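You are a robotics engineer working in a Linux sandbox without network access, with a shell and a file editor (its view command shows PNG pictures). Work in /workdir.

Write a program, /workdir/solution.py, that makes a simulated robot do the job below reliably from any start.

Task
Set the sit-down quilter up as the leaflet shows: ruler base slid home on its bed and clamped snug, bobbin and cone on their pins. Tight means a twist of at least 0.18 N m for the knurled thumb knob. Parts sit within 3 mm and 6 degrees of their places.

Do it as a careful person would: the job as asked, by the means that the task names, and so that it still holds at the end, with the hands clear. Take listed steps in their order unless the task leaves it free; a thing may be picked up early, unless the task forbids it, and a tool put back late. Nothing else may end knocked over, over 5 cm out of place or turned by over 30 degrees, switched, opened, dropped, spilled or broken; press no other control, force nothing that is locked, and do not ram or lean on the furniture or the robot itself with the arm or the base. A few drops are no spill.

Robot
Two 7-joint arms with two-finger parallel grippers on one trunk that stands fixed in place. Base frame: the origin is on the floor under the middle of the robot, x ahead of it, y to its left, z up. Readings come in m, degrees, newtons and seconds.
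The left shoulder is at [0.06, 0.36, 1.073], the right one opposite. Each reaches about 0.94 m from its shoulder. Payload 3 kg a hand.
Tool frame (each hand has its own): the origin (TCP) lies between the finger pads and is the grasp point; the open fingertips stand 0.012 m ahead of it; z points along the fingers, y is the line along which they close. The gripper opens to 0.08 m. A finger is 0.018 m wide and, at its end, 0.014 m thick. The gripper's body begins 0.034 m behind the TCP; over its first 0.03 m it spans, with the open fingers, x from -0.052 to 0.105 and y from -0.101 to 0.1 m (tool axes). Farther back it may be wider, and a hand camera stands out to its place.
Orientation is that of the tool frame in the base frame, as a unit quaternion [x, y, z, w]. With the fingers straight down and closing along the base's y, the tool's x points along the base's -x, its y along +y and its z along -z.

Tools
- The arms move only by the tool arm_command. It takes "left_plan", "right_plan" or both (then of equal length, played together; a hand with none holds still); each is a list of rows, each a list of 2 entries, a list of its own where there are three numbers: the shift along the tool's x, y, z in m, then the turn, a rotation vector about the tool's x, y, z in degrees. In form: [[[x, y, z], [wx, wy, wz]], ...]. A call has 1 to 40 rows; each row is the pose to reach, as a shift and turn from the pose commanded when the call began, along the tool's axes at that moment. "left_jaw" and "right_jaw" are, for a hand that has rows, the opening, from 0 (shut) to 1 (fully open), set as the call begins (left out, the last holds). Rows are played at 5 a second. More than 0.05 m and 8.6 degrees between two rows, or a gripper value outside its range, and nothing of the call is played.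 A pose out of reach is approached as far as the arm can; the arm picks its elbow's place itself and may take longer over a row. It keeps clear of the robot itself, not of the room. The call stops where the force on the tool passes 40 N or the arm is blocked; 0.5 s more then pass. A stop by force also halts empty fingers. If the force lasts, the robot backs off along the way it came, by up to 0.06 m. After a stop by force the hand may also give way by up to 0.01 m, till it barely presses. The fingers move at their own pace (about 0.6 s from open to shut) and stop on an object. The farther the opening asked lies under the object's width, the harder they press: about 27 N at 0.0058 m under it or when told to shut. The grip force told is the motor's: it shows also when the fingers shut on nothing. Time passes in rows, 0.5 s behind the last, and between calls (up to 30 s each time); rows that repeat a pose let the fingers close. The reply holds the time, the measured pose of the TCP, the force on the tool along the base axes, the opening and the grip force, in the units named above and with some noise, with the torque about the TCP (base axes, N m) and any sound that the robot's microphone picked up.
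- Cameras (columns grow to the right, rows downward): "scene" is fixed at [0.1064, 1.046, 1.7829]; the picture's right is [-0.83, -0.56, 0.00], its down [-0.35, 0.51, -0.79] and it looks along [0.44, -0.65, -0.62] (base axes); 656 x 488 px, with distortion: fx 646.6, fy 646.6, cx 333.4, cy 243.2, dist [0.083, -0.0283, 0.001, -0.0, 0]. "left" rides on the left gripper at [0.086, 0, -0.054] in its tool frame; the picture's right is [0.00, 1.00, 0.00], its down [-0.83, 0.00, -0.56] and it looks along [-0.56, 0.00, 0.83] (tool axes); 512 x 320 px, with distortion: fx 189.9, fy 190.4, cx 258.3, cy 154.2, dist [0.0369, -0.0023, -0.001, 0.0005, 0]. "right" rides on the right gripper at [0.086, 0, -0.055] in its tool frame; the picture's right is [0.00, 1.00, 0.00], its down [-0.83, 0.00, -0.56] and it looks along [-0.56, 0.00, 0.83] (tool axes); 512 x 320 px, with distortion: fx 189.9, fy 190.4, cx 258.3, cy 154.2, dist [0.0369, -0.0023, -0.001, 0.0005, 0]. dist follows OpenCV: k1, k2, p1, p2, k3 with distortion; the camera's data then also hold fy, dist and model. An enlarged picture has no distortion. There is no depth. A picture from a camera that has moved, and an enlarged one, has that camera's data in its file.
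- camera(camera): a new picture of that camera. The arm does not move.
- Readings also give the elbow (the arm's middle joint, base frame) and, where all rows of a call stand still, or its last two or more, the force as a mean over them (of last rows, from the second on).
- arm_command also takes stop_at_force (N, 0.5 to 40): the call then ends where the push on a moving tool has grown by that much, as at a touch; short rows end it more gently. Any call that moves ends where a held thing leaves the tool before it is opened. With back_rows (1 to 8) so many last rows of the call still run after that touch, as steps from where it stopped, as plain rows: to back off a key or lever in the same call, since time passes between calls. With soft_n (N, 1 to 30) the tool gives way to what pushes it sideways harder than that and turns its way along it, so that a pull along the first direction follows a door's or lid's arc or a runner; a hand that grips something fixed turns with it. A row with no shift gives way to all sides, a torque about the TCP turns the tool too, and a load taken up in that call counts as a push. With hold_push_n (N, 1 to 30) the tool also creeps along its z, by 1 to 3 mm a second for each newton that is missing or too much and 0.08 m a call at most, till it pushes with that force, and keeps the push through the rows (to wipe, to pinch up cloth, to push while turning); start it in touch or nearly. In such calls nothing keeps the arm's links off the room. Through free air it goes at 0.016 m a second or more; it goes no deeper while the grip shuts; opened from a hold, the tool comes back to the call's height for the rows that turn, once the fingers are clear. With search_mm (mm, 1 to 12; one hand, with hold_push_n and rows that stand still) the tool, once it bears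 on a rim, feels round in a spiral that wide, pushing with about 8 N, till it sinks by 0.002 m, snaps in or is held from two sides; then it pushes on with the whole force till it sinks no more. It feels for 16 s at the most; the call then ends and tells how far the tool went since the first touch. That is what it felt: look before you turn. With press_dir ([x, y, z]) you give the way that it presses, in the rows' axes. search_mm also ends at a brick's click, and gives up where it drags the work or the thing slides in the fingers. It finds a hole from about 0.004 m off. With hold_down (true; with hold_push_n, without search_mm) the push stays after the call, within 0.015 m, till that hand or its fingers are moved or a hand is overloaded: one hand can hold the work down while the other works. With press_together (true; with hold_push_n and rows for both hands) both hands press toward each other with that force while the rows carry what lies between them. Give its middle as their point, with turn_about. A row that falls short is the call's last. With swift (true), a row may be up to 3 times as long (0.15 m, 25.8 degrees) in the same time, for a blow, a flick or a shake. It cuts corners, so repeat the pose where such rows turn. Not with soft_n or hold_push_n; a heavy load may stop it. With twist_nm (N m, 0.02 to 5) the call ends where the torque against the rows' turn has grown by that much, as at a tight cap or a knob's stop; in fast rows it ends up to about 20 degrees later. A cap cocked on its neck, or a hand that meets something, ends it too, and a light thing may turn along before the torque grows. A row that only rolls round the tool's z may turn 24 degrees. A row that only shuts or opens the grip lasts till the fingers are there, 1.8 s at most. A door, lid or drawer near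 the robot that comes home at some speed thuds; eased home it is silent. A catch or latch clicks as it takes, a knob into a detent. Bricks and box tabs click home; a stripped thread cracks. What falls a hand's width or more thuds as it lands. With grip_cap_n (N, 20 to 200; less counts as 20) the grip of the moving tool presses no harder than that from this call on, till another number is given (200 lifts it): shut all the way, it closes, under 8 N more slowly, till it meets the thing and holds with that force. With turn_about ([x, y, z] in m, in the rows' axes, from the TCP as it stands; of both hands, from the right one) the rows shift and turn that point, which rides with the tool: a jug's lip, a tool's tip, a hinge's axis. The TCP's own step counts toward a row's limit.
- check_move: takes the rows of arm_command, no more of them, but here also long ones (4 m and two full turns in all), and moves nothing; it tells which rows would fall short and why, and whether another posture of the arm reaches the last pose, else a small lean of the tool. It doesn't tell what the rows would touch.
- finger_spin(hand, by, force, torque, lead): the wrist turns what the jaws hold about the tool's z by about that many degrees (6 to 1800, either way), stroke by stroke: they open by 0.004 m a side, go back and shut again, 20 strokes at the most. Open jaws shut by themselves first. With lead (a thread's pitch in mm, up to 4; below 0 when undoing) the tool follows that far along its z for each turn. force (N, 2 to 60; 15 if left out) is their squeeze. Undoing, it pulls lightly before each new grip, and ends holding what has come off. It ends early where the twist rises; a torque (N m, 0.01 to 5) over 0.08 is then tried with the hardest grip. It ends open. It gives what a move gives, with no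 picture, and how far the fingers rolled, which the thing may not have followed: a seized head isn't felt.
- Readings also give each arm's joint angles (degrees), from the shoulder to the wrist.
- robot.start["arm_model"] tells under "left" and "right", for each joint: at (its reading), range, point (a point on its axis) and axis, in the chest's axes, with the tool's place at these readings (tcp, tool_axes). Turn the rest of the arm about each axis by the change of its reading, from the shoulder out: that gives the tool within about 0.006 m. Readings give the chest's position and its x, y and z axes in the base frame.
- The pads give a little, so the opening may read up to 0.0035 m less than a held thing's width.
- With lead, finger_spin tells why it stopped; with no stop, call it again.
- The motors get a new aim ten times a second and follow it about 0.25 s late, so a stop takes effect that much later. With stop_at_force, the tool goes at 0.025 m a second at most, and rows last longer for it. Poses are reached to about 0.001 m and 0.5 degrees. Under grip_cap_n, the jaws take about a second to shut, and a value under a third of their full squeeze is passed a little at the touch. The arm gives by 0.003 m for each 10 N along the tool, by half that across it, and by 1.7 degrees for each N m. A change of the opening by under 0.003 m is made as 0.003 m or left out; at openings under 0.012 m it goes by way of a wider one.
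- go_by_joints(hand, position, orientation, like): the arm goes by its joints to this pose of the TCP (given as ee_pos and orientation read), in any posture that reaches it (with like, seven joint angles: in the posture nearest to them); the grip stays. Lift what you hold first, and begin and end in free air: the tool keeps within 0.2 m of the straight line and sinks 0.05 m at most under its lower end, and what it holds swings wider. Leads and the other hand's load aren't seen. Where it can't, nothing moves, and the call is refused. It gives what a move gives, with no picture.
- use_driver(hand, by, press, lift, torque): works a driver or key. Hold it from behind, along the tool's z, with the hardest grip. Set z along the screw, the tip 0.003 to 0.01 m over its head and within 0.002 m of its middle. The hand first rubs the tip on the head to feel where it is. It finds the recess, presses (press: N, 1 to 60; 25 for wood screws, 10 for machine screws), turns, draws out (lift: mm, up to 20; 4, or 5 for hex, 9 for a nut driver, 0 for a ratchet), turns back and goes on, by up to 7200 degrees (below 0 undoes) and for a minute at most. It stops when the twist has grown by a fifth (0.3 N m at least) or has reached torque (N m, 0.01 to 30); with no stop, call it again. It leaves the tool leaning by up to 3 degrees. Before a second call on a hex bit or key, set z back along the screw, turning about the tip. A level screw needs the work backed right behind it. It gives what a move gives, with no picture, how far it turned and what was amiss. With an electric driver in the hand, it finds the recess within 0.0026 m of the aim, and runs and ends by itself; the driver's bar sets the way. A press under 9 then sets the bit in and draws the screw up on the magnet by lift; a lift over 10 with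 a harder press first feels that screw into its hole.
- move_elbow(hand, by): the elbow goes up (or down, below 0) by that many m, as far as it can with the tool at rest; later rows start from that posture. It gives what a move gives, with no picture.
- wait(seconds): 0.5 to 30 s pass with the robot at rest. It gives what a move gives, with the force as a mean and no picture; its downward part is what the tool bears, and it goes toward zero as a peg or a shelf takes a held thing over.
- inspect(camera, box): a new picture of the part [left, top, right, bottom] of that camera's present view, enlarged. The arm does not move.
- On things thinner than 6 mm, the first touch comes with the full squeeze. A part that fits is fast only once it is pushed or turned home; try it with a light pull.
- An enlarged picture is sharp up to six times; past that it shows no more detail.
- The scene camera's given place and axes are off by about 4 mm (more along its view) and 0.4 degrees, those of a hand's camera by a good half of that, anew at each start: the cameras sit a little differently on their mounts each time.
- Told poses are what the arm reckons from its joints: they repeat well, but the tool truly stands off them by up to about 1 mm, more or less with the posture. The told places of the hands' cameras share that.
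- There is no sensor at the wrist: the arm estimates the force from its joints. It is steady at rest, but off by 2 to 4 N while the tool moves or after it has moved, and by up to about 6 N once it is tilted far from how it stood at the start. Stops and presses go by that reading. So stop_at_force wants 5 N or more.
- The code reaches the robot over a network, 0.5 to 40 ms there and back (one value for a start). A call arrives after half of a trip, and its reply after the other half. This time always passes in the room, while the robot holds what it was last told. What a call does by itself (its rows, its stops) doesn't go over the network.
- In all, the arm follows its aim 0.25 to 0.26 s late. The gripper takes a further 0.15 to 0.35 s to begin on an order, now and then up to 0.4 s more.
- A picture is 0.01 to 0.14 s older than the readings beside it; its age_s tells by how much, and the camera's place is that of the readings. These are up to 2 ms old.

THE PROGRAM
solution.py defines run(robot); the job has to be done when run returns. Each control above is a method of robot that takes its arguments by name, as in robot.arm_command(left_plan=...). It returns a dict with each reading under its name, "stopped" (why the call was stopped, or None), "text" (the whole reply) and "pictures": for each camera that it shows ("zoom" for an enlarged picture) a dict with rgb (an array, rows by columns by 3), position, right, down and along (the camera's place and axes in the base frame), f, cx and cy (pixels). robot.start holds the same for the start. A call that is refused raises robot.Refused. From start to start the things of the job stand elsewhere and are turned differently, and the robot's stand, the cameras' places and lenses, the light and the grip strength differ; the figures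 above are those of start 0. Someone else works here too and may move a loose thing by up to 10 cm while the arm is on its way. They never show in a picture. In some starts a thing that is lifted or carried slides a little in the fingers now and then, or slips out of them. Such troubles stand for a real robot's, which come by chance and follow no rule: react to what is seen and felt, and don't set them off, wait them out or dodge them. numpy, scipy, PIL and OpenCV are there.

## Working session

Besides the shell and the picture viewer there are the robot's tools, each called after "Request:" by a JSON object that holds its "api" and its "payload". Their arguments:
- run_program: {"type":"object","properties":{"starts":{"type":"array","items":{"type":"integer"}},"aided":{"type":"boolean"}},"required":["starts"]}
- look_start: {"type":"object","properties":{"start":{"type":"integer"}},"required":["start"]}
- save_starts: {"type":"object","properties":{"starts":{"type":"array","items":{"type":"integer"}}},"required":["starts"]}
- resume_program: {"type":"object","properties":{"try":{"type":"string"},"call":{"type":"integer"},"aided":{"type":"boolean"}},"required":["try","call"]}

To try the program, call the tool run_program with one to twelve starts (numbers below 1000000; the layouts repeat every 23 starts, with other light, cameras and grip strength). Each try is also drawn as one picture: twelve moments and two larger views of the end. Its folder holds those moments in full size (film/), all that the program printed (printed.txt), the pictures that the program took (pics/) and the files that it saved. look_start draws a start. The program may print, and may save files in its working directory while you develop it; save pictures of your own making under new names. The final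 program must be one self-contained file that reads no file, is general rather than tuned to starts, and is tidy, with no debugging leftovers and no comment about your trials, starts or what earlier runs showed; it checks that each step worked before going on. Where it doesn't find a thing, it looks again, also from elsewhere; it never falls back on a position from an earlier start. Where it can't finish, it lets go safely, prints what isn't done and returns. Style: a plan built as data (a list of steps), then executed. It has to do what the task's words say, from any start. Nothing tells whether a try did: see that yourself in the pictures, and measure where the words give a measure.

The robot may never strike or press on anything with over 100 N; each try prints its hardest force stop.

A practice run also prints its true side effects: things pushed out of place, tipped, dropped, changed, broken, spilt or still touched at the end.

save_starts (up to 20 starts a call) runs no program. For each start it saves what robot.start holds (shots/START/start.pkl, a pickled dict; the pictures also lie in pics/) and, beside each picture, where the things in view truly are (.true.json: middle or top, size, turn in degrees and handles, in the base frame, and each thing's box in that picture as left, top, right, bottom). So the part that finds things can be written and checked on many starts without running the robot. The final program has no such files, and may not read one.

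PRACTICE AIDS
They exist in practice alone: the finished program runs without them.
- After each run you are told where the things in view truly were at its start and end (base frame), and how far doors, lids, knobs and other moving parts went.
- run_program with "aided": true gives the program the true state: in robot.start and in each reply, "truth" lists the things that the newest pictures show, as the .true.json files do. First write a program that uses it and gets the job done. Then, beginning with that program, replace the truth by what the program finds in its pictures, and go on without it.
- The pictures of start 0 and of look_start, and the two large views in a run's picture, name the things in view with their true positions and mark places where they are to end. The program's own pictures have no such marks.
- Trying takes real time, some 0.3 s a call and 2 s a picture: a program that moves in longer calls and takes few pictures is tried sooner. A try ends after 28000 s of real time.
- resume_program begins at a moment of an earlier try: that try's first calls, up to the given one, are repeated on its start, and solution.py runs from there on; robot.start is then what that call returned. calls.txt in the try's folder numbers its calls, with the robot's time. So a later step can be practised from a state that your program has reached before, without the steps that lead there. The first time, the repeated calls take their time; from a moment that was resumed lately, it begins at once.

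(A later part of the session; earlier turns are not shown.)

```bash
cd /workdir/dev; cat h_handle.py; cat i_base.py
```

```text
# ---------------------------------------------------------------- taking and setting down

class Grip:
    """Where the tool stands in a part's frame, how wide the part is there and how little the grip is liked."""

    def __init__(self, pose, width, cost=0.0):
        self.pose, self.width, self.cost = pose, width, cost
        self.opening = max(width + 0.011, 0.03)


def from_above(width, tips, tilt, at=(0, 0), yaw=0, cost=0.0):
    """A grip whose fingertips go down to the given height; a positive tilt raises the camera."""
    tool = turn(Z, yaw) @ DOWN @ turn(Y, tilt)
    anchor = apply(tool, (-0.006 * np.sin(np.radians(2 * tilt)), 0, 0.012))
    lowest = apply(tool, [(x, 0, 0.012) for x in (-0.009, 0.009)])[:, 2].min()
    return Grip(moved(tool, (at[0] - anchor[0], at[1] - anchor[1], tips - lowest)), width, cost + abs(tilt) / 200)


def across(width, height, tilt, short=0.003, cost=0.0):
    """A grip on a turned part at a height of its axis, with the TCP short of the axis."""
    return Grip(shift(z=height) @ DOWN @ turn(Y, tilt) @ shift(z=-short), width, cost)


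class Goal:
    """A pose for a part.

    lead is the way back from it to where its approach begins, near names the things that it is fitted to,
    and twist is how far it must be possible to turn it there about its axis.
    """

    def __init__(self, pose, lead=0.015 * Z, near=(), twist=0, cost=0.0):
        self.pose, self.lead, self.near, self.twist, self.cost = pose, lead, near, twist, cost

    def path(self, pose, grip):
        at = pose @ grip.pose
        twisted = [pose @ turn(Z, k * self.twist) @ grip.pose for k in (-1, 1, 0) if self.twist]
        return [moved(at, self.lead), at, *twisted, at @ shift(z=-0.04)]


TILTS = (0, 15, -15, 30, -28, 45, -45, 60)
CARRY_GRIPS = {
    BOBBIN: [from_above(0.025, 0.0012, tilt) for tilt in TILTS + (66,)],
    WASHER: [from_above(0.0218, 0.0008, tilt) for tilt in TILTS + (66,)],
    KNOB: [from_above(0.015, KNOB_HEAD + 0.008, tilt) for tilt in TILTS] + [
        across(0.015, 0.037, 70, 0.002), across(0.028, 0.01, 90), across(0.028, 0.01, -90)],
    CONE: [from_above(0.0216, 0.0885, tilt) for tilt in TILTS] + [
        across(0.041, 0.06, tilt, cost=0.5) for tilt in (65, 90, -65, -90)],
    JAW: [from_above(0.052, 0.0012 - JAW_THICK, tilt, (0, y), yaw, abs(y) * 5)
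          for tilt in TILTS[:6] for yaw in (90, -90) for y in (0, -0.02, 0.02)]}
CARRY_GRIPS[JAW] += [Grip(side @ from_above(0.052, 0.001 - JAW_THICK, tilt, (0, 0.018), 90).pose, 0.052, 0.3)
                     for side in (np.eye(4), JAW_FLIP) for tilt in (45, 52)]
FINGERS_DOWN = [from_above(0, 0, tilt).pose for tilt in (0, 25, -28, 40, 48, 54, 58)]
# For each opening of the hand: the rolls and tilts at which one finger presses on a part.
PRESS_ANGLES = {0.04: ((-8, 8, -12, 12), (25, -28, 40, 48, 54, 58)), WIDE_OPEN: ((-18, 18), (58, 62, 64, 66))}
Move = collections.namedtuple("Move", "cost hand grip postures pick put")


def spins(part, pose):
    """The poses in which a part looks the same."""
    if not part.turned:
        return [pose]
    return [pose @ twin @ turn(Z, yaw) for twin in UPRIGHT + part.twins for yaw in range(0, 360, 15)]


class Handler(Bench):
    """Picks parts up, keeps track of how they sit in the fingers, and sets them down."""

    def roomy(self, paths, cost, *surroundings):
        """Those of the paths that leave the hand room, as (cost, path)."""
        rooms = self.room.hand_room([path[1] for path in paths], *surroundings)
        kept = np.flatnonzero(rooms > 0.003)
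        if len(kept):
            rooms[kept] = self.room.hand_room([along(paths[i]) for i in kept], *surroundings).min(1)
        return [(cost + max(1 - room / 0.014, 0) + self.is_barred(path[1]), path)
                for path, room in zip(paths, rooms) if room > 0.003]

    def is_barred(self, tool):
        """Whether a hand has been of no avail at nearly this pose."""
        return any(np.less(apart(tool, other), (0.006, 10)).all() for other in self.barred)

    def pick_paths(self, part, grip):
        """Ways in, along the fingers or from straight above, each with the lift that follows."""
        found, floor = [], underside(part, self.poses[part])
        for upright in (0, 1):
            paths = []
            for pose in spins(part, self.poses[part]):
                at = pose @ grip.pose
                back = Z if upright else -at[:3, 2]
                paths.append([moved(at, 0.07 * back), at, moved(at, 0.016 * Z)])
            found += self.roomy(paths, 0.15 * upright, grip.opening, (part.name,), floor, ("risers",))
        return found

    def put_paths(self, part, grip, goals):
        found = []
        for goal in goals:
            paths = [goal.path(pose, grip) for pose in spins(part, goal.pose)]
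            floor = underside(part, goal.pose) if goal.lead[2] > 0.01 else TABLE
            found += self.roomy(paths, goal.cost, grip.width + 0.012, (part.name,), floor, goal.near)
        return found

    def rating(self, hand, path):
        """How well a hand can follow a path; kept in mind until something is moved."""
        key = hand, np.array([self.poses[BASE], *path]).tobytes()
        if key not in self.ratings:
            self.ratings[key] = hand.posture_for(path)[0]
        return self.ratings[key]

    def plan(self, part, grips, goals, hands=None):
        """The cheapest move that brings a part to one of the goals, or None."""
        queue, tolls, moves, tries = [], {}, [], 0
        for grip in grips:
            picks = self.pick_paths(part, grip)
            puts = self.put_paths(part, grip, goals) if picks else []
            for hand in (hands or self.hands) if puts else ():
                costs, turns = [], []
                for paths in (picks, puts):
                    costs.append(vec(*(cost + abs(path[1][1, 3] - hand.kin.shoulder[1, 3]) / 4 for cost, path in paths)))
                    turns.append(np.array([path[1][:3, :3].ravel() for _, path in paths]))
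                turning = np.arccos(np.clip((turns[0] @ turns[1].T - 1) / 2, -1, 1))
                totals = (grip.cost + np.add.outer(*costs) + turning / 5).ravel().tolist()
                for cost, ((_, pick), (_, put)) in zip(totals, itertools.product(picks, puts)):
                    queue.append((cost, len(queue), 0, hand, grip, pick, put))
        heapq.heapify(queue)
        while queue and tries < (6 if moves else 16):
            cost, number, checked, hand, grip, pick, put = heapq.heappop(queue)
            if moves and cost + 0.7 * apart(pick[1], put[1])[0] + 0.15 > moves[0].cost:
                break
            if checked < 2:
                path = (pick, put)[checked]
                if (hand, id(path)) not in tolls:
                    tolls[hand, id(path)] = 1 - self.rating(hand, path)
                if tolls[hand, id(path)] < 0.8:
                    heapq.heappush(queue, (cost + tolls[hand, id(path)], number, checked + 1, hand, grip, pick, put))
                continue
            tries += 1
            load = apply(inv(grip.pose), part.corners)
            for toll, way in self.room.ways(pick[-1], put[0], grip.width, load, (part.name,)):
                postures = hand.postures_along(way[1:], put, pick)
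                if postures is not None:
                    moves = sorted(moves + [Move(cost + toll, hand, grip, postures, pick, put)], key=lambda m: m.cost)
                    break
        if moves: print("plan", part.name, moves[0].hand.side, round(moves[0].cost, 2), tries, np.round([moves[0].pick[1][:3, 2], moves[0].put[1][:3, 2]], 2).tolist())  # dev
        return moves[0] if moves else None

    def close_in(self, hand, part, grip, lead):
        """Approaches a part while watching it; tells whether it still lies where it was seen."""
        views = []
        for share_of_way in (1, 0.45):
            pose = self.poses[part]
            if views:
                hand.go(moved(pose @ grip.pose, share_of_way * lead), step=0.02)
            views.append(hand.look(part.centre(pose), 1.3 * part.radius + 0.012))
            pose, share = fit(part.features, pose, views, level(0.006, 0.001, 4), 0.006, self.hiders(part.name))
            certainty = evidence(part.features, pose, views[-1:], 0.0015, self.hiders(part.name))
            print("  close", part.name, round(share, 2), round(certainty, 2), pose[:3, 3] - self.poses[part][:3, 3])  # dev
            if share < (0.35 if part in self.doubted and certainty > 0.35 else 0.52):
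                self.doubted.add(part)
                return False
            upright = part.turned and abs(pose[2, 2]) > 0.9
            self.note(part, frame(self.poses[part][:3, :3], pose[:3, 3]) if upright else pose)
        return True

    def look_again(self, hand, part):
        self.forget(part)
        if not self.search(part, [hand.look(part.centre(self.poses[part]), part.radius + 0.11)], hand):
            self.find(part)

    def bring(self, part, move):
        """Picks a part up and carries it to where its approach begins; if it is gone, finds it again and says no."""
        _, hand, grip, postures, pick, put = move
        self.note(part, pick[1] @ inv(grip.pose))
        self.stand_by(hand.other)
        hand.travel(pick, grip.opening, postures[0])
        if self.close_in(hand, part, grip, pick[0][:3, 3] - pick[1][:3, 3]) and self.grasp(hand, part, grip):
            hand.go(moved(hand.aim, pick[2][:3, 3] - pick[1][:3, 3]), step=0.008)
            self.check_hold(hand)
            hand.carry(put)
            self.check_hold(hand)
            return True
        hand.go(pick[0], opening=grip.opening)
        self.look_again(hand, part)
        return False

    def relocate(self, part, grips, goals, hands=None):
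        """Sets a part down at one of the goals; tells whether a hand could."""
        for _ in range(4):
            move = self.plan(part, grips, goals, hands)
            if not move:
                return False
            if self.bring(part, move):
                pose = move.put[1] @ inv(move.grip.pose)
                self.put_down(move.hand, pose)
                if part is BASE:
                    move.hand.go(moved(move.hand.aim, 0.11 * Z))
                if part is BASE or not self.seen_at(move.hand, part, pose):
                    self.look_again(move.hand, part)
                return True
        raise Trouble(f"the {part.name} could not be gripped")

    def within_grasp(self, part, count=1):
        """Whether the part can easily be picked up where it lies, in so many ways."""
        ways = (path for grip in CARRY_GRIPS[part] for cost, path in self.pick_paths(part, grip)
                if any(self.rating(hand, path) > 0.25 + cost / 4 for hand in self.hands))
        return len(list(itertools.islice(ways, count))) == count

    def presses(self, part, opening):
        """Tool poses that press one finger's corner on the middle of a flat, round part, which then follows it."""
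        pose, (rolls, tilts) = self.poses[part], PRESS_ANGLES[opening]
        if part not in (BOBBIN, WASHER) or abs(pose[2, 2]) < 0.99:
            return []
        middle = shift(*part.centre(pose)[:2], part.blocks[0].at(pose).top - 0.003)
        tools = [turn(X, roll) @ shift(y=(opening / 2 + 0.011) * np.sign(roll)) @ from_above(0, 0, tilt).pose
                 for roll in rolls for tilt in tilts]
        return [middle @ turn(Z, yaw) @ tool for tool in tools for yaw in range(0, 360, 3)]

    def pushes(self, part, heading):
        """Tool poses with the shut fingers just behind a part that is to be pushed along a heading."""
        pose, way = self.poses[part], turn(Z, heading)[:3, 0]
        blocks, bottom = [block.at(pose) for block in part.blocks], underside(part, pose)
        top = min(max(block.top for block in blocks), bottom + 0.03)
        tools = np.array([shift(*part.centre(pose)[:2], height) @ turn(Z, heading + side + askew) @ tool
                          for askew in (0, -7, 7, -14, 14) for side in (0, 90, 180, 270) for tool in FINGERS_DOWN
                          for height in {bottom + 0.0015, max(top - 0.0035, bottom + 0.0015), (bottom + top) / 2}])
        fingers, backs = np.array([ball for ball in hand_balls(0) if ball[2] > -0.03]), np.arange(0, 0.08, 0.002)
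        balls = placed(tools, fingers) - backs[:, None, None, None] * way
        gaps = (np.min([block.distance(balls) for block in blocks], 0) - fingers[:, 3]).min(-1).T
        return [moved(tool, -(backs[gap < 0.003].max() + 0.002) * way) for tool, gap in zip(tools, gaps) if gap.min() < 0]

    def reachable(self, part, choices):
        """The roomiest of some tool poses, listed by the opening, that a hand can take, as (hand, opening, tool pose)."""
        floor, ranked = underside(part, self.poses[part]), []
        for opening, tools in choices.items():
            rooms = self.room.hand_room(tools, opening, (part.name,), floor) if tools else []
            ranked += [(self.is_barred(tool) - min(room, 0.014), opening, tool)
                       for room, tool in zip(rooms, tools) if room > 0.002]
        takes = ((hand, opening, tool) for _, opening, tool in sorted(ranked, key=by_score) for hand in self.hands
                 if len(hand.kin.solutions(tool, 15.0)) and hand.posture_for([tool])[0] > 0.2)
        return list(itertools.islice(takes, 12))

    def shoves(self, part):
        """Ways along the table that nothing bars, short ones first, as (heading, shift, the pose that it leads to)."""
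        pose, flat = self.poses[part], levelled(part, self.poses[part])
        for length, heading in itertools.product((0.04, 0.08, 0.12, 0.16, 0.2), range(0, 360, 15)):
            way = length * turn(Z, heading)[:3, 0]
            track = part.centre(pose) + np.linspace(0, 1, 20)[:, None, None] * way
            room = self.room.clearance(track, part.radius, (part.name, "table"), track[0, 0, 2])
            end = moved(flat, way + (TABLE - underside(part, flat)) * Z)
            rolls = part.turned and abs(pose[2, 2]) < 0.4 and abs(pose[:3, 2] @ way) < 0.7 * length
            if (room.min() >= min(room[0] - 0.001, 0.004) and track[-1, 0, 0] > self.room.table_front + 0.05 and not rolls
                    and self.room.clearance(apply(end, part.corners), 0, (part.name, "table")) > 0.005):
                yield heading, way, end

    def shove_options(self, part):
        """Means to shove a part, the surest first, as (hands with tool poses, shift, the pose that it leads to)."""
        shoves = list(self.shoves(part))
        presses = self.reachable(part, {opening: self.presses(part, opening) for opening in PRESS_ANGLES})
        pushes = functools.cache(lambda heading: self.reachable(part, {0: self.pushes(part, heading)}))
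        yield from ((presses, way, end) for _, way, end in shoves)
        yield from ((pushes(heading), way, end) for heading, way, end in shoves)

    def shove_paths(self, part, takes, way, least):
        """Paths along a way that leave the hand the least room or more, as (rating, hand, opening, path)."""
< truncated lines 265-285 >
...nd(way, 2), least)  # dev
                return max(options, key=by_score)[1:]
        return None

    def shove(self, part):
        """Draws or pushes a part to where it is easily picked up; tells whether a hand could try."""
        found, planned = self.best_shove(part, 0.002) or self.best_shove(part, -0.001), self.poses[part]
        if not found:
            return False
        hand, opening, path = found
        self.stand_by(hand.other)
        hand.travel(path, opening)
        if self.close_in(hand, part, Grip(inv(planned) @ path[2], 0), path[0][:3, 3] - path[2][:3, 3]):
            start, near, at, end, away = (self.poses[part] @ inv(planned) @ pose for pose in path)
            self.barred.append(at)
            if hand.slide(near, step=0.006, stop_at_force=16) or hand.slide(at, step=0.002, stop_at_force=26):
                hand.go(near, start, step=0.012)
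            else:
                hand.slide(end, step=0.005, stop_at_force=15)
                self.poses[part] = hand.aim @ inv(at) @ self.poses[part]
                hand.go(hand.aim @ inv(end) @ away, step=0.012)
        self.look_again(hand, part)
        return True

    def grasp(self, hand, part, grip):
        goal = self.poses[part] @ grip.pose
        if hand.slide(goal, step=0.008, stop_at_force=12):
            self.barred.append(goal)
            return False
        hand.settle(goal)
        hand.fingers(0)
        if not -0.004 < hand.gap - grip.width < 0.0015:
            hand.fingers(grip.opening)
            return False
        seat = inv(hand.pose) @ self.poses[part]
        hand.part, hand.width, hand.trail = part, hand.gap, []
        hand.seat = moved(seat, Y * (inv(grip.pose)[1, 3] - seat[1, 3]))
        self.forget(part)
        return True

    def check_hold(self, hand):
        """Looks at how the part sits between the fingers and takes note of any slip."""
        part, pose = hand.part, hand.load
        if not hand.holding:
            raise Trouble(f"the {part.name} has left the fingers")
        if part is BASE:
            return
        view = hand.look(part.centre(pose), 1.3 * part.radius + 0.008)
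        features, tool = part.features + part.marks, hand.pose
        kept, share = fit(features, pose, [view], vec(0.0002, 0.0002, 0.0002, 0.2, 0.2, 0.2), 0.001, about=tool)
        slid, slid_share = fit(features, pose, [view], vec(0.002, 0.0003, 0.002, 0.5, 4, 0.5), 0.005, about=tool)
        print("  hold", part.name, *[f"{s:.2f} {np.round((apply(inv(tool), part.centre(p)) - part.centre(hand.seat)) * 1000, 1)} {np.round(rotation_to(hand.seat, inv(tool) @ p) @ hand.seat[:3, :3].T, 1)}" for s, p in ((share, kept), (slid_share, slid))])  # dev
        hand.seat = inv(tool) @ (slid if slid_share > share + 0.15 else kept)

    def sight(self, hand, features, pose, points, *skip):
        """The pose of something as the hand, in its present posture, sees it from both sides and past what it holds."""
        start, views, points = hand.aim, [], apply(pose, points)
        hiders = self.hiders(*skip)
        for side in (-1, 1):
            for aside, back in ((0.05, 0.015), (0.035, 0.03), (0.03, 0.06), (0.03, 0.09), (0.015, 0.01), (0.02, 0.12), (0, 0)):
                station = start @ shift(0, side * aside, -back)
                load = [block.at(station @ hand.seat) for block in hand.part.blocks] if hand.part else []
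                eye = apply(station, hand.mount[:3, 3])
                if not any(block.hides(eye, points).any() for block in load + hiders) and hand.just_ahead([station], 0.15, 0.015):
                    hand.go(station, step=0.02)
                    views.append(hand.look(points.mean(0), 0.022 + norm(points[0] - points[-1]) / 2))
                    views[-1].hiders += load
                    hand.go(start, step=0.02)
                    break
        seen, share = pinpoint(features, pose, views, hiders)
        print("  sight", len(views), round(share, 2), np.round((apply(seen @ inv(pose), points[0]) - points[0]) * 1000, 1), np.round(rotation_to(pose, seen), 2))  # dev
        return seen if share > 0.45 else pose

    def release(self, hand, pose):
        """Lets go of the held part at a pose and draws the hand back."""
        hand.fingers(hand.width + 0.012)
        self.note(hand.part, pose)
        hand.part = None
        hand.slide(hand.aim @ shift(z=-0.04), step=0.012)

    def put_down(self, hand, pose):
        """Lowers the held part on to its support and lets it go."""
        goal = pose @ inv(hand.seat)
        if not hand.slide(moved(goal, 0.007 * Z), step=0.006, stop_at_force=18):
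            hand.slide(moved(goal, -0.001 * Z), step=0.0012, stop_at_force=15 if hand.part is BASE else 8)
        self.release(hand, pose)

    def seen_at(self, hand, part, pose):
        """Whether a part is seen at a pose, from where the hand stands or from the front."""
        point, hiders = part.centre(pose), self.hiders(part.name)
        eyes = [point + self.machine[:3, :3] @ (-0.13, y, z) for z in (0.1, 0.16) for y in (0, 0.06, -0.06)]
        for again in (False, True):
            if not again or self.face(hand, point, eyes):
                view = hand.look(point, 1.3 * part.radius + 0.012)
                seen, share = fit(part.features, pose, [view], level(0.002, 0.001, 4, 4), 0.005, hiders)
                certainty = likeness(part, seen, view, 0.0015, hiders)
                print("  confirm", part.name, round(share, 2), round(certainty, 2), np.round((part.centre(seen) - point) * 1000, 1), np.round(rotation_to(pose, seen), 1))  # dev
                if share * certainty > 0.28 and norm(part.centre(seen) - point) < 0.006:
                    return True
        return False

    def confirm(self, hand, part, pose):
        if not self.seen_at(hand, part, pose):
            self.forget(part)
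            raise Trouble(f"the {part.name} is not seen in its place")

    def recover(self):
        """Empties the hands after a mishap: what they still hold goes back the way it came."""
        for hand in self.hands:
            if hand.holding:
                while hand.trail:
                    *rest, joints = hand.trail
                    hand.hop_along([joints])
                    hand.trail = rest
                self.put_down(hand, self.poses[hand.part])
            lost, hand.part = hand.part, None
            if lost:
                self.poses[lost] = shift(*lost.centre(hand.load)[:2], TABLE) @ lost.stances[0][0]
                hand.fingers(hand.width + 0.012)
            back = hand.aim @ shift(z=-0.04)
            here, there = self.room.hand_room([hand.aim, back], hand.gap)
            if there > min(here, 0.01) and (lost or here < 0.01):
                hand.slide(back, step=0.01, stop_at_force=15)


# ---------------------------------------------------------------- the ruler base

ROD_GRIPS = [Grip(aimed((0.005, -0.0476, STUD[2]), Z, side * X) @ turn(Y, side * tilt), 0.027, tilt / 30)
             for side in (-1, 1) for tilt in (0, 12, 24)]
EDGE_GRIP = Grip(shift(-0.059, -0.028, PLATE / 2) @ turn(Z, 10) @ aimed((0, 0, 0), X, -Y), PLATE)
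# Where the gripped edge passes while the base is turned over: x, y, z, yaw and pitch (180 is upside down).
FLIP = [(-0.12, 0.24, 0.205, 240, 118), (-0.12, 0.24, 0.205, 90, 118), (-0.12, 0.24, 0.205, 70, 90),
        (-0.11, 0.23, 0.195, 55, 45), (-0.09, 0.18, 0.146, 30, 0)]
# How far off the bed's end the base is: before it goes on, where the hand lets go of it, and at home.
OFF_BED, HALF_ON, HOME = 0.155, 0.01, -0.0346


class BaseFitter(Handler):
    """Turns the ruler base over and slides it on to the bed."""

    def on_bed(self, y, x=0.0, z=0.0):
        return self.machine @ shift(x, y, BED_TOP + z)

    def edge_path(self, base):
        at = base @ EDGE_GRIP.pose
        return [at @ shift(z=-0.05), at, moved(at, 0.05 * Z)]

    def flip_postures(self, base):
        """Postures that lift the base and turn it right side up; it hangs so that its weight cannot twist it."""
        path, local = self.edge_path(base), self.on_machine(base)
        start, end = (self.on_bed(y, 0, 0.003) @ EDGE_GRIP.pose for y in (OFF_BED, HALF_ON))
        pitch = np.degrees(np.arccos(local[2, 2]))
        ahead = [station for station in FLIP if station[4] < pitch] + [(*self.on_machine(start)[:3, 3], 0, 0)]
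        yaw = ahead[0][3] + wrap(yaw_of(local @ turn(Z, 90)) - 90 - ahead[0][3])
        stations = np.array([(*self.on_machine(path[-1])[:3, 3], yaw, pitch), *ahead])
        way = [self.machine @ on_plane(*station[:4]) @ turn(Y, station[4]) @ frame(EDGE_GRIP.pose[:3, :3])
               for a, b in zip(stations, stations[1:])
               for station in np.linspace(a, b, int(norm((b - a) / (0.06, 0.06, 0.06, 22, 22))) + 2)[1:]]
        return self.left.postures_along(way, [start, end], path)

    def bring_to_edge(self):
        """Lays the upturned base over the table's edge, where its plate can be gripped."""
        places = [self.machine @ on_plane(self.table_front - 0.021, y, PLATE, yaw) @ turn(X, 180)
                  @ shift(*-EDGE_GRIP.pose[:2, 3]) for y in (0.22, 0.25, 0.28) for yaw in (55, 50, 60, 45, 70)]
        if any(np.less(apart(place, self.poses[BASE]), (0.008, 6)).all() for place in places):
            return
        for place in places:
            room = self.room.clearance(apply(place, BASE.corners), 0, (BASE.name, "table"))
            if room > 0.01 and self.flip_postures(place) is not None:
                if self.relocate(BASE, ROD_GRIPS, [Goal(place)], [self.left]):
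                    return
        raise Trouble("the ruler base cannot be brought to the table's edge")

    def turn_over(self):
        """Takes the base by its edge and brings it, right side up, before the bed's free end."""
        hand, path = self.left, self.edge_path(self.poses[BASE])
        postures = self.flip_postures(self.poses[BASE])
        if postures is None:
            raise Trouble("the left arm cannot turn the ruler base over")
        hand.travel(path, EDGE_GRIP.opening, postures[0])
        if not self.grasp(hand, BASE, EDGE_GRIP):
            hand.go(path[0])
            self.forget(BASE)
            raise Trouble("the ruler base's edge could not be gripped")
        hand.go(path[2], step=0.008)
        hand.hop_along(postures[2:])
        self.check_hold(hand)

    def sight_plate(self, base, freedom):
        """Looks down on the bed and gives the base's pose. While the bed is bare, renews the machine's pose too."""
        hand, middle = self.right, apply(self.machine, (0, 0, BED_TOP))
        eyes = apply(self.machine, [(-0.13, -0.06, 0.4), (-0.17, -0.1, 0.4), (-0.2, -0.14, 0.38), (-0.2, -0.06, 0.3)])
        if not self.face(hand, middle, eyes):
            raise Trouble("the right hand cannot look at the bed")
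        views = [hand.look(apply(base, BASE.middle), 0.14), hand.look(middle, 0.07)]
        hiders = [block.at(self.left.pose) for block in self.left.finger_blocks() + [CAMERA]] + self.hiders(BASE.name)
        bare = self.left.holding
        machine, share = fit([NEEDLE_PLATE if bare else NEEDLE_TOP], self.machine, views, level(0.004), 0.006)
        seen, base_share = fit([PLATE_TOP], base, views, freedom, 0.008, hiders, shift(*apply(base, EDGE_GRIP.pose[:3, 3])))
        print("  needle", round(share, 2), self.on_machine(machine)[:3, 3] * 1000)  # dev
        print("  plate", round(base_share, 2), apply(inv(base), seen[:3, 3]) * 1000, rotation_to(base, seen), (inv(machine) @ seen)[:3, 3] * 1000)  # dev
        if min(share, base_share) < 0.4:
            raise Trouble("the ruler base is not seen at the bed")
        if bare:
            self.place_machine(machine)
        return self.machine @ inv(machine) @ seen

    def slide_on(self):
        """Slides the held base along the bed until it rests there."""
        hand = self.left
        for x, z in ((0.0005, 0.0012), (0.0015, 0.002), (0.0015, 0), (-0.0005, 0.003)):
            seen = self.sight_plate(hand.load, level(0.006, 0.0005, 4, 0.3))
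            if not np.less(apart(seen, hand.load), (0.0015, 0.8)).all():
                hand.seat = inv(hand.pose) @ seen
            fingertip = apply(inv(hand.seat), 0.012 * Z)
            end = HALF_ON if fingertip[0] < -BED_HALF - 0.0035 else 0.012 - fingertip[1]
            print("  fingertip", fingertip, end)  # dev
            start, *way = (pose @ inv(hand.seat) for pose in (
                self.on_bed(OFF_BED, x, z + 0.002), self.on_bed(0.128, x, z + 0.002), self.on_bed(0.118, x, z),
                self.on_bed(end, x, z), self.on_bed(end)))
            hand.go(start, step=0.01)
            hand.settle(start)
            if not hand.slide(*way, step=0.005, stop_at_force=12) or self.on_machine(hand.load)[1, 3] < HALF_ON + 0.035:
                return self.let_go_of_plate()
            hand.go(moved(hand.aim, (start[1, 3] - hand.aim[1, 3]) * Y), start, step=0.008)
        raise Trouble("the ruler base does not go on to the bed")

    def let_go_of_plate(self):
        hand, pose = self.left, self.left.load
        hand.fingers(0.024)
        hand.part = None
        self.note(BASE, pose)
        hand.go(moved(hand.aim, self.machine[:3, :3] @ (-0.05, 0.005, 0)), step=0.012)

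    def put_base_on(self):
        self.locate(BASE)
        if self.poses[BASE][2, 2] < 0:
            self.bring_to_edge()
        self.turn_over()
        self.slide_on()
        self.stand_by(self.right)

    def push_home(self):
        """Pushes the base along the bed by its shut end until its slot meets the needle plate."""
        def pusher(y, z=0.0):
            return self.on_bed(y + SHUT_END + 0.009, 0, z) @ turn(Y, -tilt) @ aimed((0, 0, 0.005), -Z, Y)

        hand, begin = self.left, self.on_machine(self.poses[BASE])[1, 3] + 0.015
        for tilt in (0, 20, 35, 50):
            path = [pusher(begin, 0.04), pusher(begin), pusher(HOME), pusher(HOME + 0.01), pusher(HOME + 0.01, 0.05)]
            if hand.posture_for(path)[0] > 0.5:
                break
        self.stand_by(self.right)
        hand.travel(path, 0)
        hand.go(path[1])
        hand.slide(pusher(HOME + 0.004), step=0.005, stop_at_force=12)
        hand.slide(pusher(HOME - 0.004), step=0.001, stop_at_force=7)
        reached = max(self.on_machine(hand.pose)[1, 3] - SHUT_END - 0.009, HOME)
        hand.go(pusher(reached + 0.01), pusher(reached + 0.01, 0.05))
        self.note(BASE, self.on_bed(reached))
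        if not self.is_home():
            raise Trouble("the ruler base is not home")

    def is_home(self):
        self.stand_by(self.left)
        self.note(BASE, self.sight_plate(self.poses[BASE], level(0.004, 0, 1)))
        x, y, _ = apply(inv(self.on_bed(HOME)), self.poses[BASE][:3, 3])
        return abs(x) < 0.0025 and y < 0.0015

    def keep_home(self):
        """Pushes the base home again if the work on its clamp has shifted it."""
        if not self.is_home():
            self.push_home()
```

```bash
cd /workdir/dev; cat j_clamp.py k_job.py; cat t71.py; cat mk.sh
```

```text
# ---------------------------------------------------------------- the clamp

class Fitting:
    """How a part goes on to the stud.

    entry is its pose as it meets the stud's tip, in the base's axes. It is offered at one of the heights
    (mm over the stud's axis) after the other, pushed on to the given depth, and is well on from the depth
    called enough. Where it catches, it is eased so many times, raised by rise and twisted either way.
    """

    def __init__(self, entry, grips, heights, depth, enough, easings, rise, twist):
        self.entry, self.grips, self.heights, self.depth, self.enough = entry, grips, heights, depth, enough
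        self.easings, self.rise, self.twist = easings, rise, twist


THREAD_START, THREAD_END, THREAD_PITCH = 0.018, 0.0254, 0.00125
FITTINGS = {
    JAW: Fitting(aimed((-JAW_THICK, 0.002, 0.025), -X, -Y),
                 [from_above(0.052, 0.002 - JAW_THICK, tilt, (0, y), -90, 10 * abs(y + 0.01) + tilt / 150)
                  for tilt in (-10, -20, -28) for y in (-0.01, 0, -0.02)],
                 heights=(0.4, 1.8, -1, 3, -2.2), depth=0.039, enough=0.032, easings=2, rise=0.0007, twist=0),
    WASHER: Fitting(aimed((0, 0, 0), -X, Z),
                    [from_above(0.0218, 0.0008, tilt, cost=tilt / 150) for tilt in (-10, -20, -28)],
                    heights=(-1, -2, 0, -3, 1), depth=0.0135, enough=0.011, easings=0, rise=0, twist=8),
    KNOB: Fitting(aimed((-KNOB_LENGTH, 0, 0), X, -Z),
                  [Grip(shift(0.004) @ across(0.028, 0.01, tilt, 0).pose, 0.028, cost)
                   for tilt, cost in ((133, 0), (125, 0.1))],
                  heights=(1.2, 0, 2.6, -0.8, -1.9), depth=THREAD_START, enough=0.012, easings=2, rise=0.0007, twist=18)}
JAW_DEPTH = 0.041
KNOB_ON_STUD = [Outline(KNOB.features[0].solids, None, keep=lambda points: points[:, 2] < KNOB_LENGTH - 0.008),
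                Outline([WASHER.features[0].solids[0] + KNOB_LENGTH * Z], yellow, KNOB.blocks)]
SQUARING_GRIP = from_above(0.058, 0.0045 - JAW_THICK, -24, (0, 0.014), -90)
# Once the pads slip on the tight knob, at least this much of their twist (N m) lasts after a stroke has ended.
LASTING_TWIST, FELT_STROKES = 0.11, 6
WRIST_GIVE = 1.7  # degrees for each N m


def stroke(knob, grip, first, last, depth, gain=0.0):
    """Tool poses that turn the knob from one angle to another at a depth on the stud, going deeper by gain."""
    return [knob @ shift(z=depth + k * gain - THREAD_END) @ turn(Z, first + k * (last - first)) @ grip.pose
            for k in np.linspace(0, 1, int(abs(last - first) / 7) + 2)]


class ClampFitter(BaseFitter):
    """Puts jaw, washer and knob on the ruler base's stud and tightens the knob."""

    knob_depth = THREAD_START

    def on_stud(self, part, base, depth):
        return base @ shift(*STUD) @ shift(depth) @ FITTINGS[part].entry

    def stud_goal(self, part):
        fitting, base = FITTINGS[part], self.on_bed(HOME)
        return Goal(self.on_stud(part, base, fitting.depth - 0.004), -(fitting.depth + 0.014) * base[:3, 0],
                    (BASE.name, "machine"), fitting.twist)

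    def sight_rods(self, hand):
        return self.sight(hand, ROD_ENDS, self.poses[BASE], [STUD, GUIDE], BASE.name)

    def push_on(self, hand, pose, base):
        """Pushes the held part on to the stud; where it misses, looks again and tries a little higher and lower."""
        part, start = hand.part, hand.aim
        spin = frame((inv(self.stud_goal(part).pose) @ pose)[:3, :3])
        for height in FITTINGS[part].heights:
            def tool(depth, rise=0.0, twist=0.0):
                seat = self.on_stud(part, moved(base, (height / 1000 + rise) * Z), depth) @ turn(Z, twist) @ spin
                return seat @ inv(hand.seat)

            depth = self.feel_along(hand, tool, FITTINGS[part])
            if depth >= FITTINGS[part].enough:
                hand.go(tool(depth - 0.0005, -0.0008))
                self.release(hand, self.on_stud(part, self.poses[BASE], depth))
                return self.confirm(hand, part, self.on_stud(part, base, depth))
            hand.go(tool(-0.008), start, step=0.003)
            base = self.sight_rods(hand)
            self.check_hold(hand)
        raise Trouble(f"the {part.name} does not go on to the stud")

    def feel_along(self, hand, tool, fitting):
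        """Advances step by step, easing the part where it catches; tells how deep it went freely.

        The loose base tips under a light push, so a catch shows only as a small, steady force.
        """
        def push_at(depth):
            stopped = hand.slide(tool(depth, rise), step=0.001, stop_at_force=8)
            if not hand.holding:
                raise Trouble(f"the {hand.part.name} has left the fingers")
            return np.inf if stopped else -hand.read("mean force") @ self.machine[:3, 0]

        hand.go(tool(-0.008), step=0.008)
        hand.settle(tool(-0.008))
        rise, catches, free_depth = 0.0, 0, 0.0
        unloaded = min(np.median([push_at(depth) for depth in (-0.005, -0.003, -0.001)]), 5)
        for depth in np.linspace(0.0015, fitting.depth, int(fitting.depth / 0.0022) + 2):
            push = push_at(depth) - unloaded
            print("   feel", round(depth * 1000, 1), round(push, 1), np.round(hand.read("mean force"), 1))  # dev
            if push < 3.5:
                free_depth = depth
            elif depth >= fitting.enough + 0.002 or catches == fitting.easings + int(depth / 0.009):
                return free_depth
            else:
                rise, catches = fitting.rise, catches + 1
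                hand.slide(*[tool(depth, rise, k * fitting.twist) for k in (-1, 1, 0)], degrees=5)
        return free_depth

    def reach_for_knob(self):
        """Brings up the hand that turns the knob farthest in one stroke.

        Gives the hand, its grip, that twist, and the pose in which it sees the knob end up.
        """
        base = self.poses[BASE]
        knob = self.on_stud(KNOB, base, THREAD_END)
        hands = sorted(self.hands, key=lambda hand: norm(hand.pose[:3, 3] - knob[:3, 3]))
        for hand, twist, grip in itertools.product(hands, (25, 18, 10), FITTINGS[KNOB].grips):
            goal = Goal(knob, -0.008 * base[:3, 0], (BASE.name,), twist)
            paths = sorted(self.put_paths(KNOB, grip, [goal]), key=lambda option: apart(hand.pose, option[1][1])[1])
            for _, path in paths:
                if hand.posture_for(path[-1:] + path)[0] > 0.15:
                    self.stand_by(hand.other)
                    hand.travel(path[-1:] + path, grip.opening)
                    expected = self.on_stud(KNOB, base, self.knob_depth)
                    seen = self.sight(hand, KNOB_ON_STUD, expected, [-0.002 * Z, (-0.016, 0, 0.03)],
                                      KNOB.name, WASHER.name, BASE.name)
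                    miss = seen[:3, 3] - expected[:3, 3] - 0.0003 * base[:3, 1]
                    return hand, grip, twist, moved(path[1] @ inv(grip.pose), miss)
        raise Trouble("no hand can turn the knob")

    def turn_knob(self, hand, grip, twist, knob, idle=False):
        """Makes one stroke and goes back; gives the twist against it, as the wrist's torque and its give show it."""
        opening, axis = grip.width + 0.008, knob[:3, 2]
        forth = stroke(knob, grip, -twist, twist, self.knob_depth, 0.0006)
        hand.aim = moved(hand.aim, 0.3 * (hand.pose[:3, 3] - hand.aim[:3, 3]))
        hand.send(forth[:1] * 5 + forth, opening if idle else 0)
        give = hand.pose[:3, :3] @ rotation_to(hand.pose, forth[-1]) @ axis
        felt = (give / WRIST_GIVE - hand.read("wrist_torque") @ axis) / 2
        gripped = abs(hand.gap - grip.width) < 0.004
        print("   stroke", int(idle), round(self.knob_depth * 1000, 1), round(felt, 2), round(give, 2), hand.read("force"), hand.read("grasp_force"))  # dev
        if gripped:
            self.knob_depth = min(self.knob_depth + THREAD_PITCH * twist / 180, THREAD_END)
        hand.send([hand.aim] * 5 + stroke(knob, grip, twist, -twist, self.knob_depth), opening)
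        if not (gripped or idle):
            raise Trouble("the knob is not between the fingers")
        return felt

    def tighten(self):
        """Screws the knob down, then goes on until it holds against the hardest grip."""
        hand, grip, twist, knob = hold = self.reach_for_knob()
        start, felt = hand.aim, []
        hand.go(*stroke(knob, grip, 0, -twist, self.knob_depth), step=0.008, stop_at_force=15)
        while self.knob_depth < THREAD_END:
            self.turn_knob(*hold)
        idle = np.mean([self.turn_knob(*hold, idle=True) for _ in range(FELT_STROKES)])
        tight = False
        while not tight and len(felt) < 3 * FELT_STROKES:
            felt.append(self.turn_knob(*hold) - idle)
            tight = len(felt) >= FELT_STROKES and np.mean(felt[-FELT_STROKES:]) > LASTING_TWIST
        print("  TWIST", np.round(felt, 2), round(np.mean(felt[-FELT_STROKES:]), 2), round(idle, 2))  # dev
        hand.go(knob @ grip.pose, start, step=0.012)
        if not tight:
            raise Trouble("the knob does not come tight")
        self.confirm(hand, KNOB, knob)
        for part, depth in ((JAW, JAW_DEPTH), (WASHER, THREAD_END + WASHER_THICK), (KNOB, THREAD_END)):
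            self.note(part, self.on_stud(part, self.poses[BASE], depth))

    def jaw_lean(self):
        """Looks at the clamp from the front and tells by how many degrees the jaw leans."""
        upright = self.on_stud(JAW, self.poses[BASE], JAW_DEPTH)
        point = JAW.centre(upright)
        eyes = [point + self.machine[:3, :3] @ (-0.17, y, z) for z in (0.02, 0.05, 0.08) for y in (0, 0.05, -0.05)]
        hiders = [block.at(self.poses[part]) for part in (BASE, KNOB) for block in part.blocks[:2]]
        for hand in sorted(self.hands, key=lambda hand: norm(hand.pose[:3, 3] - point)):
            self.stand_by(hand.other)
            if self.face(hand, point, eyes):
                view, seen = hand.look(point, 0.055), upright
                for _ in range(2):
                    seen, share = fit(JAW.features, seen, [view], level(0.004, 0.003, 3, 8), 0.005, hiders)
                print("  jaw", round(share, 2), (seen[:3, 3] - upright[:3, 3]) * 1000, rotation_to(upright, seen))  # dev
                if share > 0.5:
                    return rotation_to(upright, seen)[2]
        raise Trouble("the clamp jaw is not seen on its rods")

    def roll_jaw(self, lean):
        """Takes the leaning jaw by its edges and rolls it upright about the stud."""
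        upright, hole = self.on_stud(JAW, self.poses[BASE], JAW_DEPTH), shift(*JAW_HOLES[0][:2])
        leaning, rolled = (upright @ hole @ turn(Z, angle) @ inv(hole) for angle in (lean, -0.15 * lean))
        at, end = leaning @ SQUARING_GRIP.pose, rolled @ SQUARING_GRIP.pose
        path = [at @ shift(z=-0.05), at, end]
        hand = max(self.hands, key=lambda hand: hand.posture_for(path)[0] - norm(hand.pose[:3, 3] - at[:3, 3]))
        self.stand_by(hand.other)
        hand.travel(path, SQUARING_GRIP.opening)
        seen = self.sight(hand, JAW.features, leaning, [(-0.026, 0, 0.001), (0.026, 0, 0.001)], JAW.name)
        miss = seen[:3, 3] - leaning[:3, 3]
        if not hand.slide(moved(at, miss), step=0.008, stop_at_force=8):
            hand.fingers(0)
            hand.slide(moved(end, miss), degrees=1, rest=4)
            hand.fingers(SQUARING_GRIP.opening)
        hand.go(hand.aim @ shift(z=-0.05), step=0.012)

    def square_jaw(self):
        """Where the turning knob has rolled the jaw on its rods, sets it straight and makes sure of the knob again."""
        lean = self.jaw_lean()
        for tolerance in (2.5, 3.5):
            if abs(lean) > tolerance:
                self.roll_jaw(lean)
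                self.tighten()
                lean = self.jaw_lean()
        if abs(lean) > 6:
            raise Trouble("the clamp jaw leans")


# ---------------------------------------------------------------- the job

# For each pin: the seat under it, its length and its outlines.
PIN_OF = {BOBBIN: (BOBBIN_SEAT, BOBBIN_PIN_LENGTH, BOBBIN_PIN), CONE: (CONE_SEAT, CONE_PIN_LENGTH, CONE_PIN)}
# Where parts may wait (the machine's frame), and how they are set down there.
BESIDE_MACHINE = grid((-0.2, -0.02, 0.02), (-0.55, -0.45, 0.02), (0, 0, 1))
BEFORE_MACHINE = grid((-0.22, -0.12, 0.02), (-0.2, 0.02, 0.02), (0, 0, 1))
BEYOND_BED = grid((-0.17, -0.11, 0.03), (0.16, 0.33, 0.04), (0, 0, 1))
PARKED = {CONE: UPRIGHT, BOBBIN: UPRIGHT, WASHER: UPRIGHT,
          KNOB: [turn(Z, yaw) @ KNOB_LYING for yaw in (0, -35, 35, -70, 70)],
          JAW: [on_plane(0, 0, JAW_THICK, yaw) for yaw in (-90, -130, -50, 90)]}
STOOD_UP = [turn(Z, yaw) @ JAW_STANDING for yaw in (0, -30, 180, -150, -60, -120)]
WORK_SPACE = Block((-0.4, -0.3, 0.04), (0.15, 0.45, 0.3))


class Job(ClampFitter):
    """The steps of the leaflet, and the moving of parts that stand in their way."""

    def use(self, part):
        """The grips and the goal with which a part is fitted."""
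        if part in FITTINGS:
            return FITTINGS[part].grips, [self.stud_goal(part)]
        seat, length, _ = PIN_OF[part]
        return CARRY_GRIPS[part], [Goal(self.machine @ shift(*seat), (length + 0.015) * Z, ("pins",))]

    def fitting_cost(self, part, pose):
        """What it takes to fit a part from a pose once the base is on; infinite if it would be in the way there."""
        if self.poses[BASE][2, 2] < 0 and WORK_SPACE.distance(apply(self.on_machine(pose), part.corners)).min() < 0:
            return np.inf
        poses, things = dict(self.poses), dict(self.room.things)
        self.note(BASE, self.on_bed(HOME))
        self.note(part, pose)
        move = self.plan(part, *self.use(part))
        self.poses, self.room.things = poses, things
        return move.cost if move else np.inf

    def free_spots(self, part):
        """The part's own spot and others on the table, well apart from each other, the clearest and nearest first."""
        pose = self.poses[part]
        points = apply(self.machine, np.vstack([BESIDE_MACHINE, BEFORE_MACHINE, BEYOND_BED]))
        if self.poses[BASE][2, 2] < 0:
            points = points[:-len(BEYOND_BED)]
        room = self.room.clearance(points[:, None] + 0.01 * Z, part.radius, (part.name, "table"))
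        costs = 8 * np.maximum(0.06 - room, 0) + 0.5 * norm(points - pose[:3, 3], axis=1)
        stays = norm(lean_of(part, pose)) < 1 and part.centre(pose)[0] > self.room.table_front + 0.05
        spots = [vec(*part.centre(pose)[:2], underside(part, pose))] if stays and len(PARKED[part]) > 1 else []
        for index in np.argsort(costs):
            if room[index] > 0.015 and all(norm(points[index] - spot) > 0.05 for spot in spots):
                spots.append(points[index])
        return spots[:10]

    def parking_goals(self, part):
        """Poses at the spot from where a part, first moved there, is fitted most easily."""
        face_down = part is JAW and self.poses[JAW][2, 2] < -0.5
        choices = []
        for spot in self.free_spots(part):
            poses = [frame(self.machine[:3, :3], spot) @ rest for rest in (STOOD_UP if face_down else PARKED[part])]
            goals = [Goal(pose, cost=self.fitting_cost(part, pose)) for pose in poses
                     if self.room.clearance(apply(pose, part.corners), 0, (part.name,), spot[2] + 0.001) > 0.004]
            goals = [goal for goal in goals if goal.cost < np.inf]
            move = self.plan(part, CARRY_GRIPS[part], goals) if goals else None
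            if move:
                choices.append((move.cost, goals))
                print("park", part.name, np.round(apply(inv(self.machine), spot), 2), round(move.cost, 2))  # dev
            if len(choices) == 3 or move and move.cost < 2:
                break
        return min(choices, key=by_score, default=(0, []))[1]

    def make_handy(self, part):
        """Moves a part, if need be, to a spot from where it can be fitted; tells whether it lies at one."""
        self.locate(part)
        for _ in range(9):
            if self.fitting_cost(part, self.poses[part]) < np.inf:
                return True
            parked = self.within_grasp(part) and self.relocate(part, CARRY_GRIPS[part], self.parking_goals(part))
            if not parked and not self.shove(part):
                break
        self.find(part)
        return False

    def clear_the_way(self):
        """Moves the tall parts out of the work space, and others from where the base would shut them in."""
        awkward = [part for part in (CONE, KNOB, BOBBIN, JAW, WASHER) if not self.make_handy(part)]
        for part in awkward:
            if not self.make_handy(part) and part in (CONE, KNOB):
                raise Trouble(f"the {part.name} cannot be moved out of the way")

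    def mount(self, part):
        """Looks at the stud or pin with the empty hand, then brings the part and puts it on."""
        if self.fell_into_place(part):
            return
        self.locate(part)
        for _ in range(4):
            move = self.plan(part, *self.use(part)) or self.make_handy(part) and self.plan(part, *self.use(part))
            if not move:
                raise Trouble(f"no hand can bring the {part.name} to its place")
            hand, pose = move.hand, move.put[1] @ inv(move.grip.pose)
            self.stand_by(hand.other)
            hand.travel(move.put, move.grip.opening, move.postures[-1])
            holder = self.sight_rods(hand) if part in FITTINGS else self.sight_pin(hand, part)
            if self.bring(part, move):
                return (self.push_on if part in FITTINGS else self.lower_on)(hand, pose, holder)
        raise Trouble(f"the {part.name} could not be gripped")

    def fell_into_place(self, part):
        """Whether a part that went missing at its pin or at the stud sits on it."""
        place = self.use(part)[1][0].pose
        if part.name in self.room.things or norm((part.centre(self.poses[part]) - part.centre(place))[:2]) > 0.05:
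            return False
        if not self.seen_at(min(self.hands, key=lambda hand: norm(hand.pose[:3, 3] - place[:3, 3])), part, place):
            return False
        self.note(part, place)
        return True

    def sight_pin(self, hand, part):
        seat, length, outlines = PIN_OF[part]
        return self.sight(hand, outlines, self.machine, [seat, seat + length * Z], "pins")

    def lower_on(self, hand, pose, machine):
        """Lowers the held part over its pin; where it lands on the pin's tip, feels for the bore."""
        part, start = hand.part, hand.aim
        seat, length, _ = PIN_OF[part]
        for _ in range(3):
            place = frame(pose[:3, :3], apply(machine, seat))
            goal = place @ inv(hand.seat)
            hand.go(moved(goal, (length + 0.004) * Z), step=0.008)
            hand.settle(hand.aim)
            hand.slide(moved(goal, -0.0006 * Z), step=0.002, stop_at_force=8)
            if hand.holding and hand.pose[2, 3] > goal[2, 3] + 0.004:
                hand.send([hand.aim] * 10, hold_push_n=8, search_mm=5, press_dir=(-hand.aim[2, :3]).tolist())
            print("   lowered", (hand.load[:3, 3] - place[:3, 3]) * 1000)  # dev
            if not hand.holding or hand.pose[2, 3] < goal[2, 3] + 0.004:
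                self.release(hand, pose)
                return self.confirm(hand, part, place)
            hand.go(moved(hand.aim, (start[2, 3] - hand.aim[2, 3]) * Z), start, step=0.008)
            machine = self.sight_pin(hand, part)
            self.check_hold(hand)
        raise Trouble(f"the {part.name} does not go on to its pin")

    def stand_clear(self):
        for hand in self.hands:
            self.stand_by(hand)


PLAN = [
    ("find the machine and its parts", Job.take_stock),
    ("clear the way", Job.clear_the_way),
    ("put the ruler base on the bed", Job.put_base_on),
    ("slide the ruler base home", Job.push_home),
    ("put the clamp jaw on its rods", Job.mount, JAW),
    ("put the washer on the stud", Job.mount, WASHER),
    ("put the knob on the stud", Job.mount, KNOB),
    ("tighten the knob", Job.tighten),
    ("set the clamp jaw straight", Job.square_jaw),
    ("see that the ruler base is still home", Job.keep_home),
    ("put the bobbin on its pin", Job.mount, BOBBIN),
    ("put the cone on its pin", Job.mount, CONE),
    ("take the hands clear", Job.stand_clear),
]
TRIES = 6


def attempt(job, action, *arguments):
    """Carries out an action; gives what went wrong, or None."""
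    try:
        action(job, *arguments)
    except Trouble as trouble:
        print("TROUBLE", trouble)  # dev
        return trouble
    return None


def run(robot):
    job, trouble = Job(robot), None
    for number, (name, *step) in enumerate(PLAN):
        print("STEP", name); save(job, f"step{number}")  # dev
        for _ in range(TRIES):
            trouble = trouble and attempt(job, Job.recover) or attempt(job, *step)
            if not trouble:
                break
        else:
            attempt(job, Job.recover)
            attempt(job, Job.stand_clear)
            print(f"Stopped: {trouble}. Not done: {'; '.join(name for name, *_ in PLAN[number:])}.")
            return
    print("The quilter is set up.")
exec(open('g.py').read())
import cProfile,pstats,time
L,at=revive('052/step10') if 0 else (None,None)
def load(run,step):
    d='/workdir/runs/'+run; L=D.readlog(d)
    n=int([l for l in open(d+'/trace.txt') if l.startswith('SAVED step%d '%step)][0].split()[-1])
    return restore(types.SimpleNamespace(start=state_at(L,n)),Job,run+'/step%d'%step)
def VJ(J,L,i):
    h=J.left if L[i][1]['camera']=='left' else J.right; p=L[i][2]['pictures']['zoom']
    tool=moved(camera_pose(p)@inv(NOMINAL_MOUNT),-h.bias); h.readings.update(L[i][2])
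    return View(p,tool@h.mount,[b.at(tool) for b in h.finger_blocks()])
#!/bin/bash
cd /workdir/dev; cat [a-z]_*.py "$@" logrob.py > ../solution.py; python3 -m py_compile ../solution.py
```

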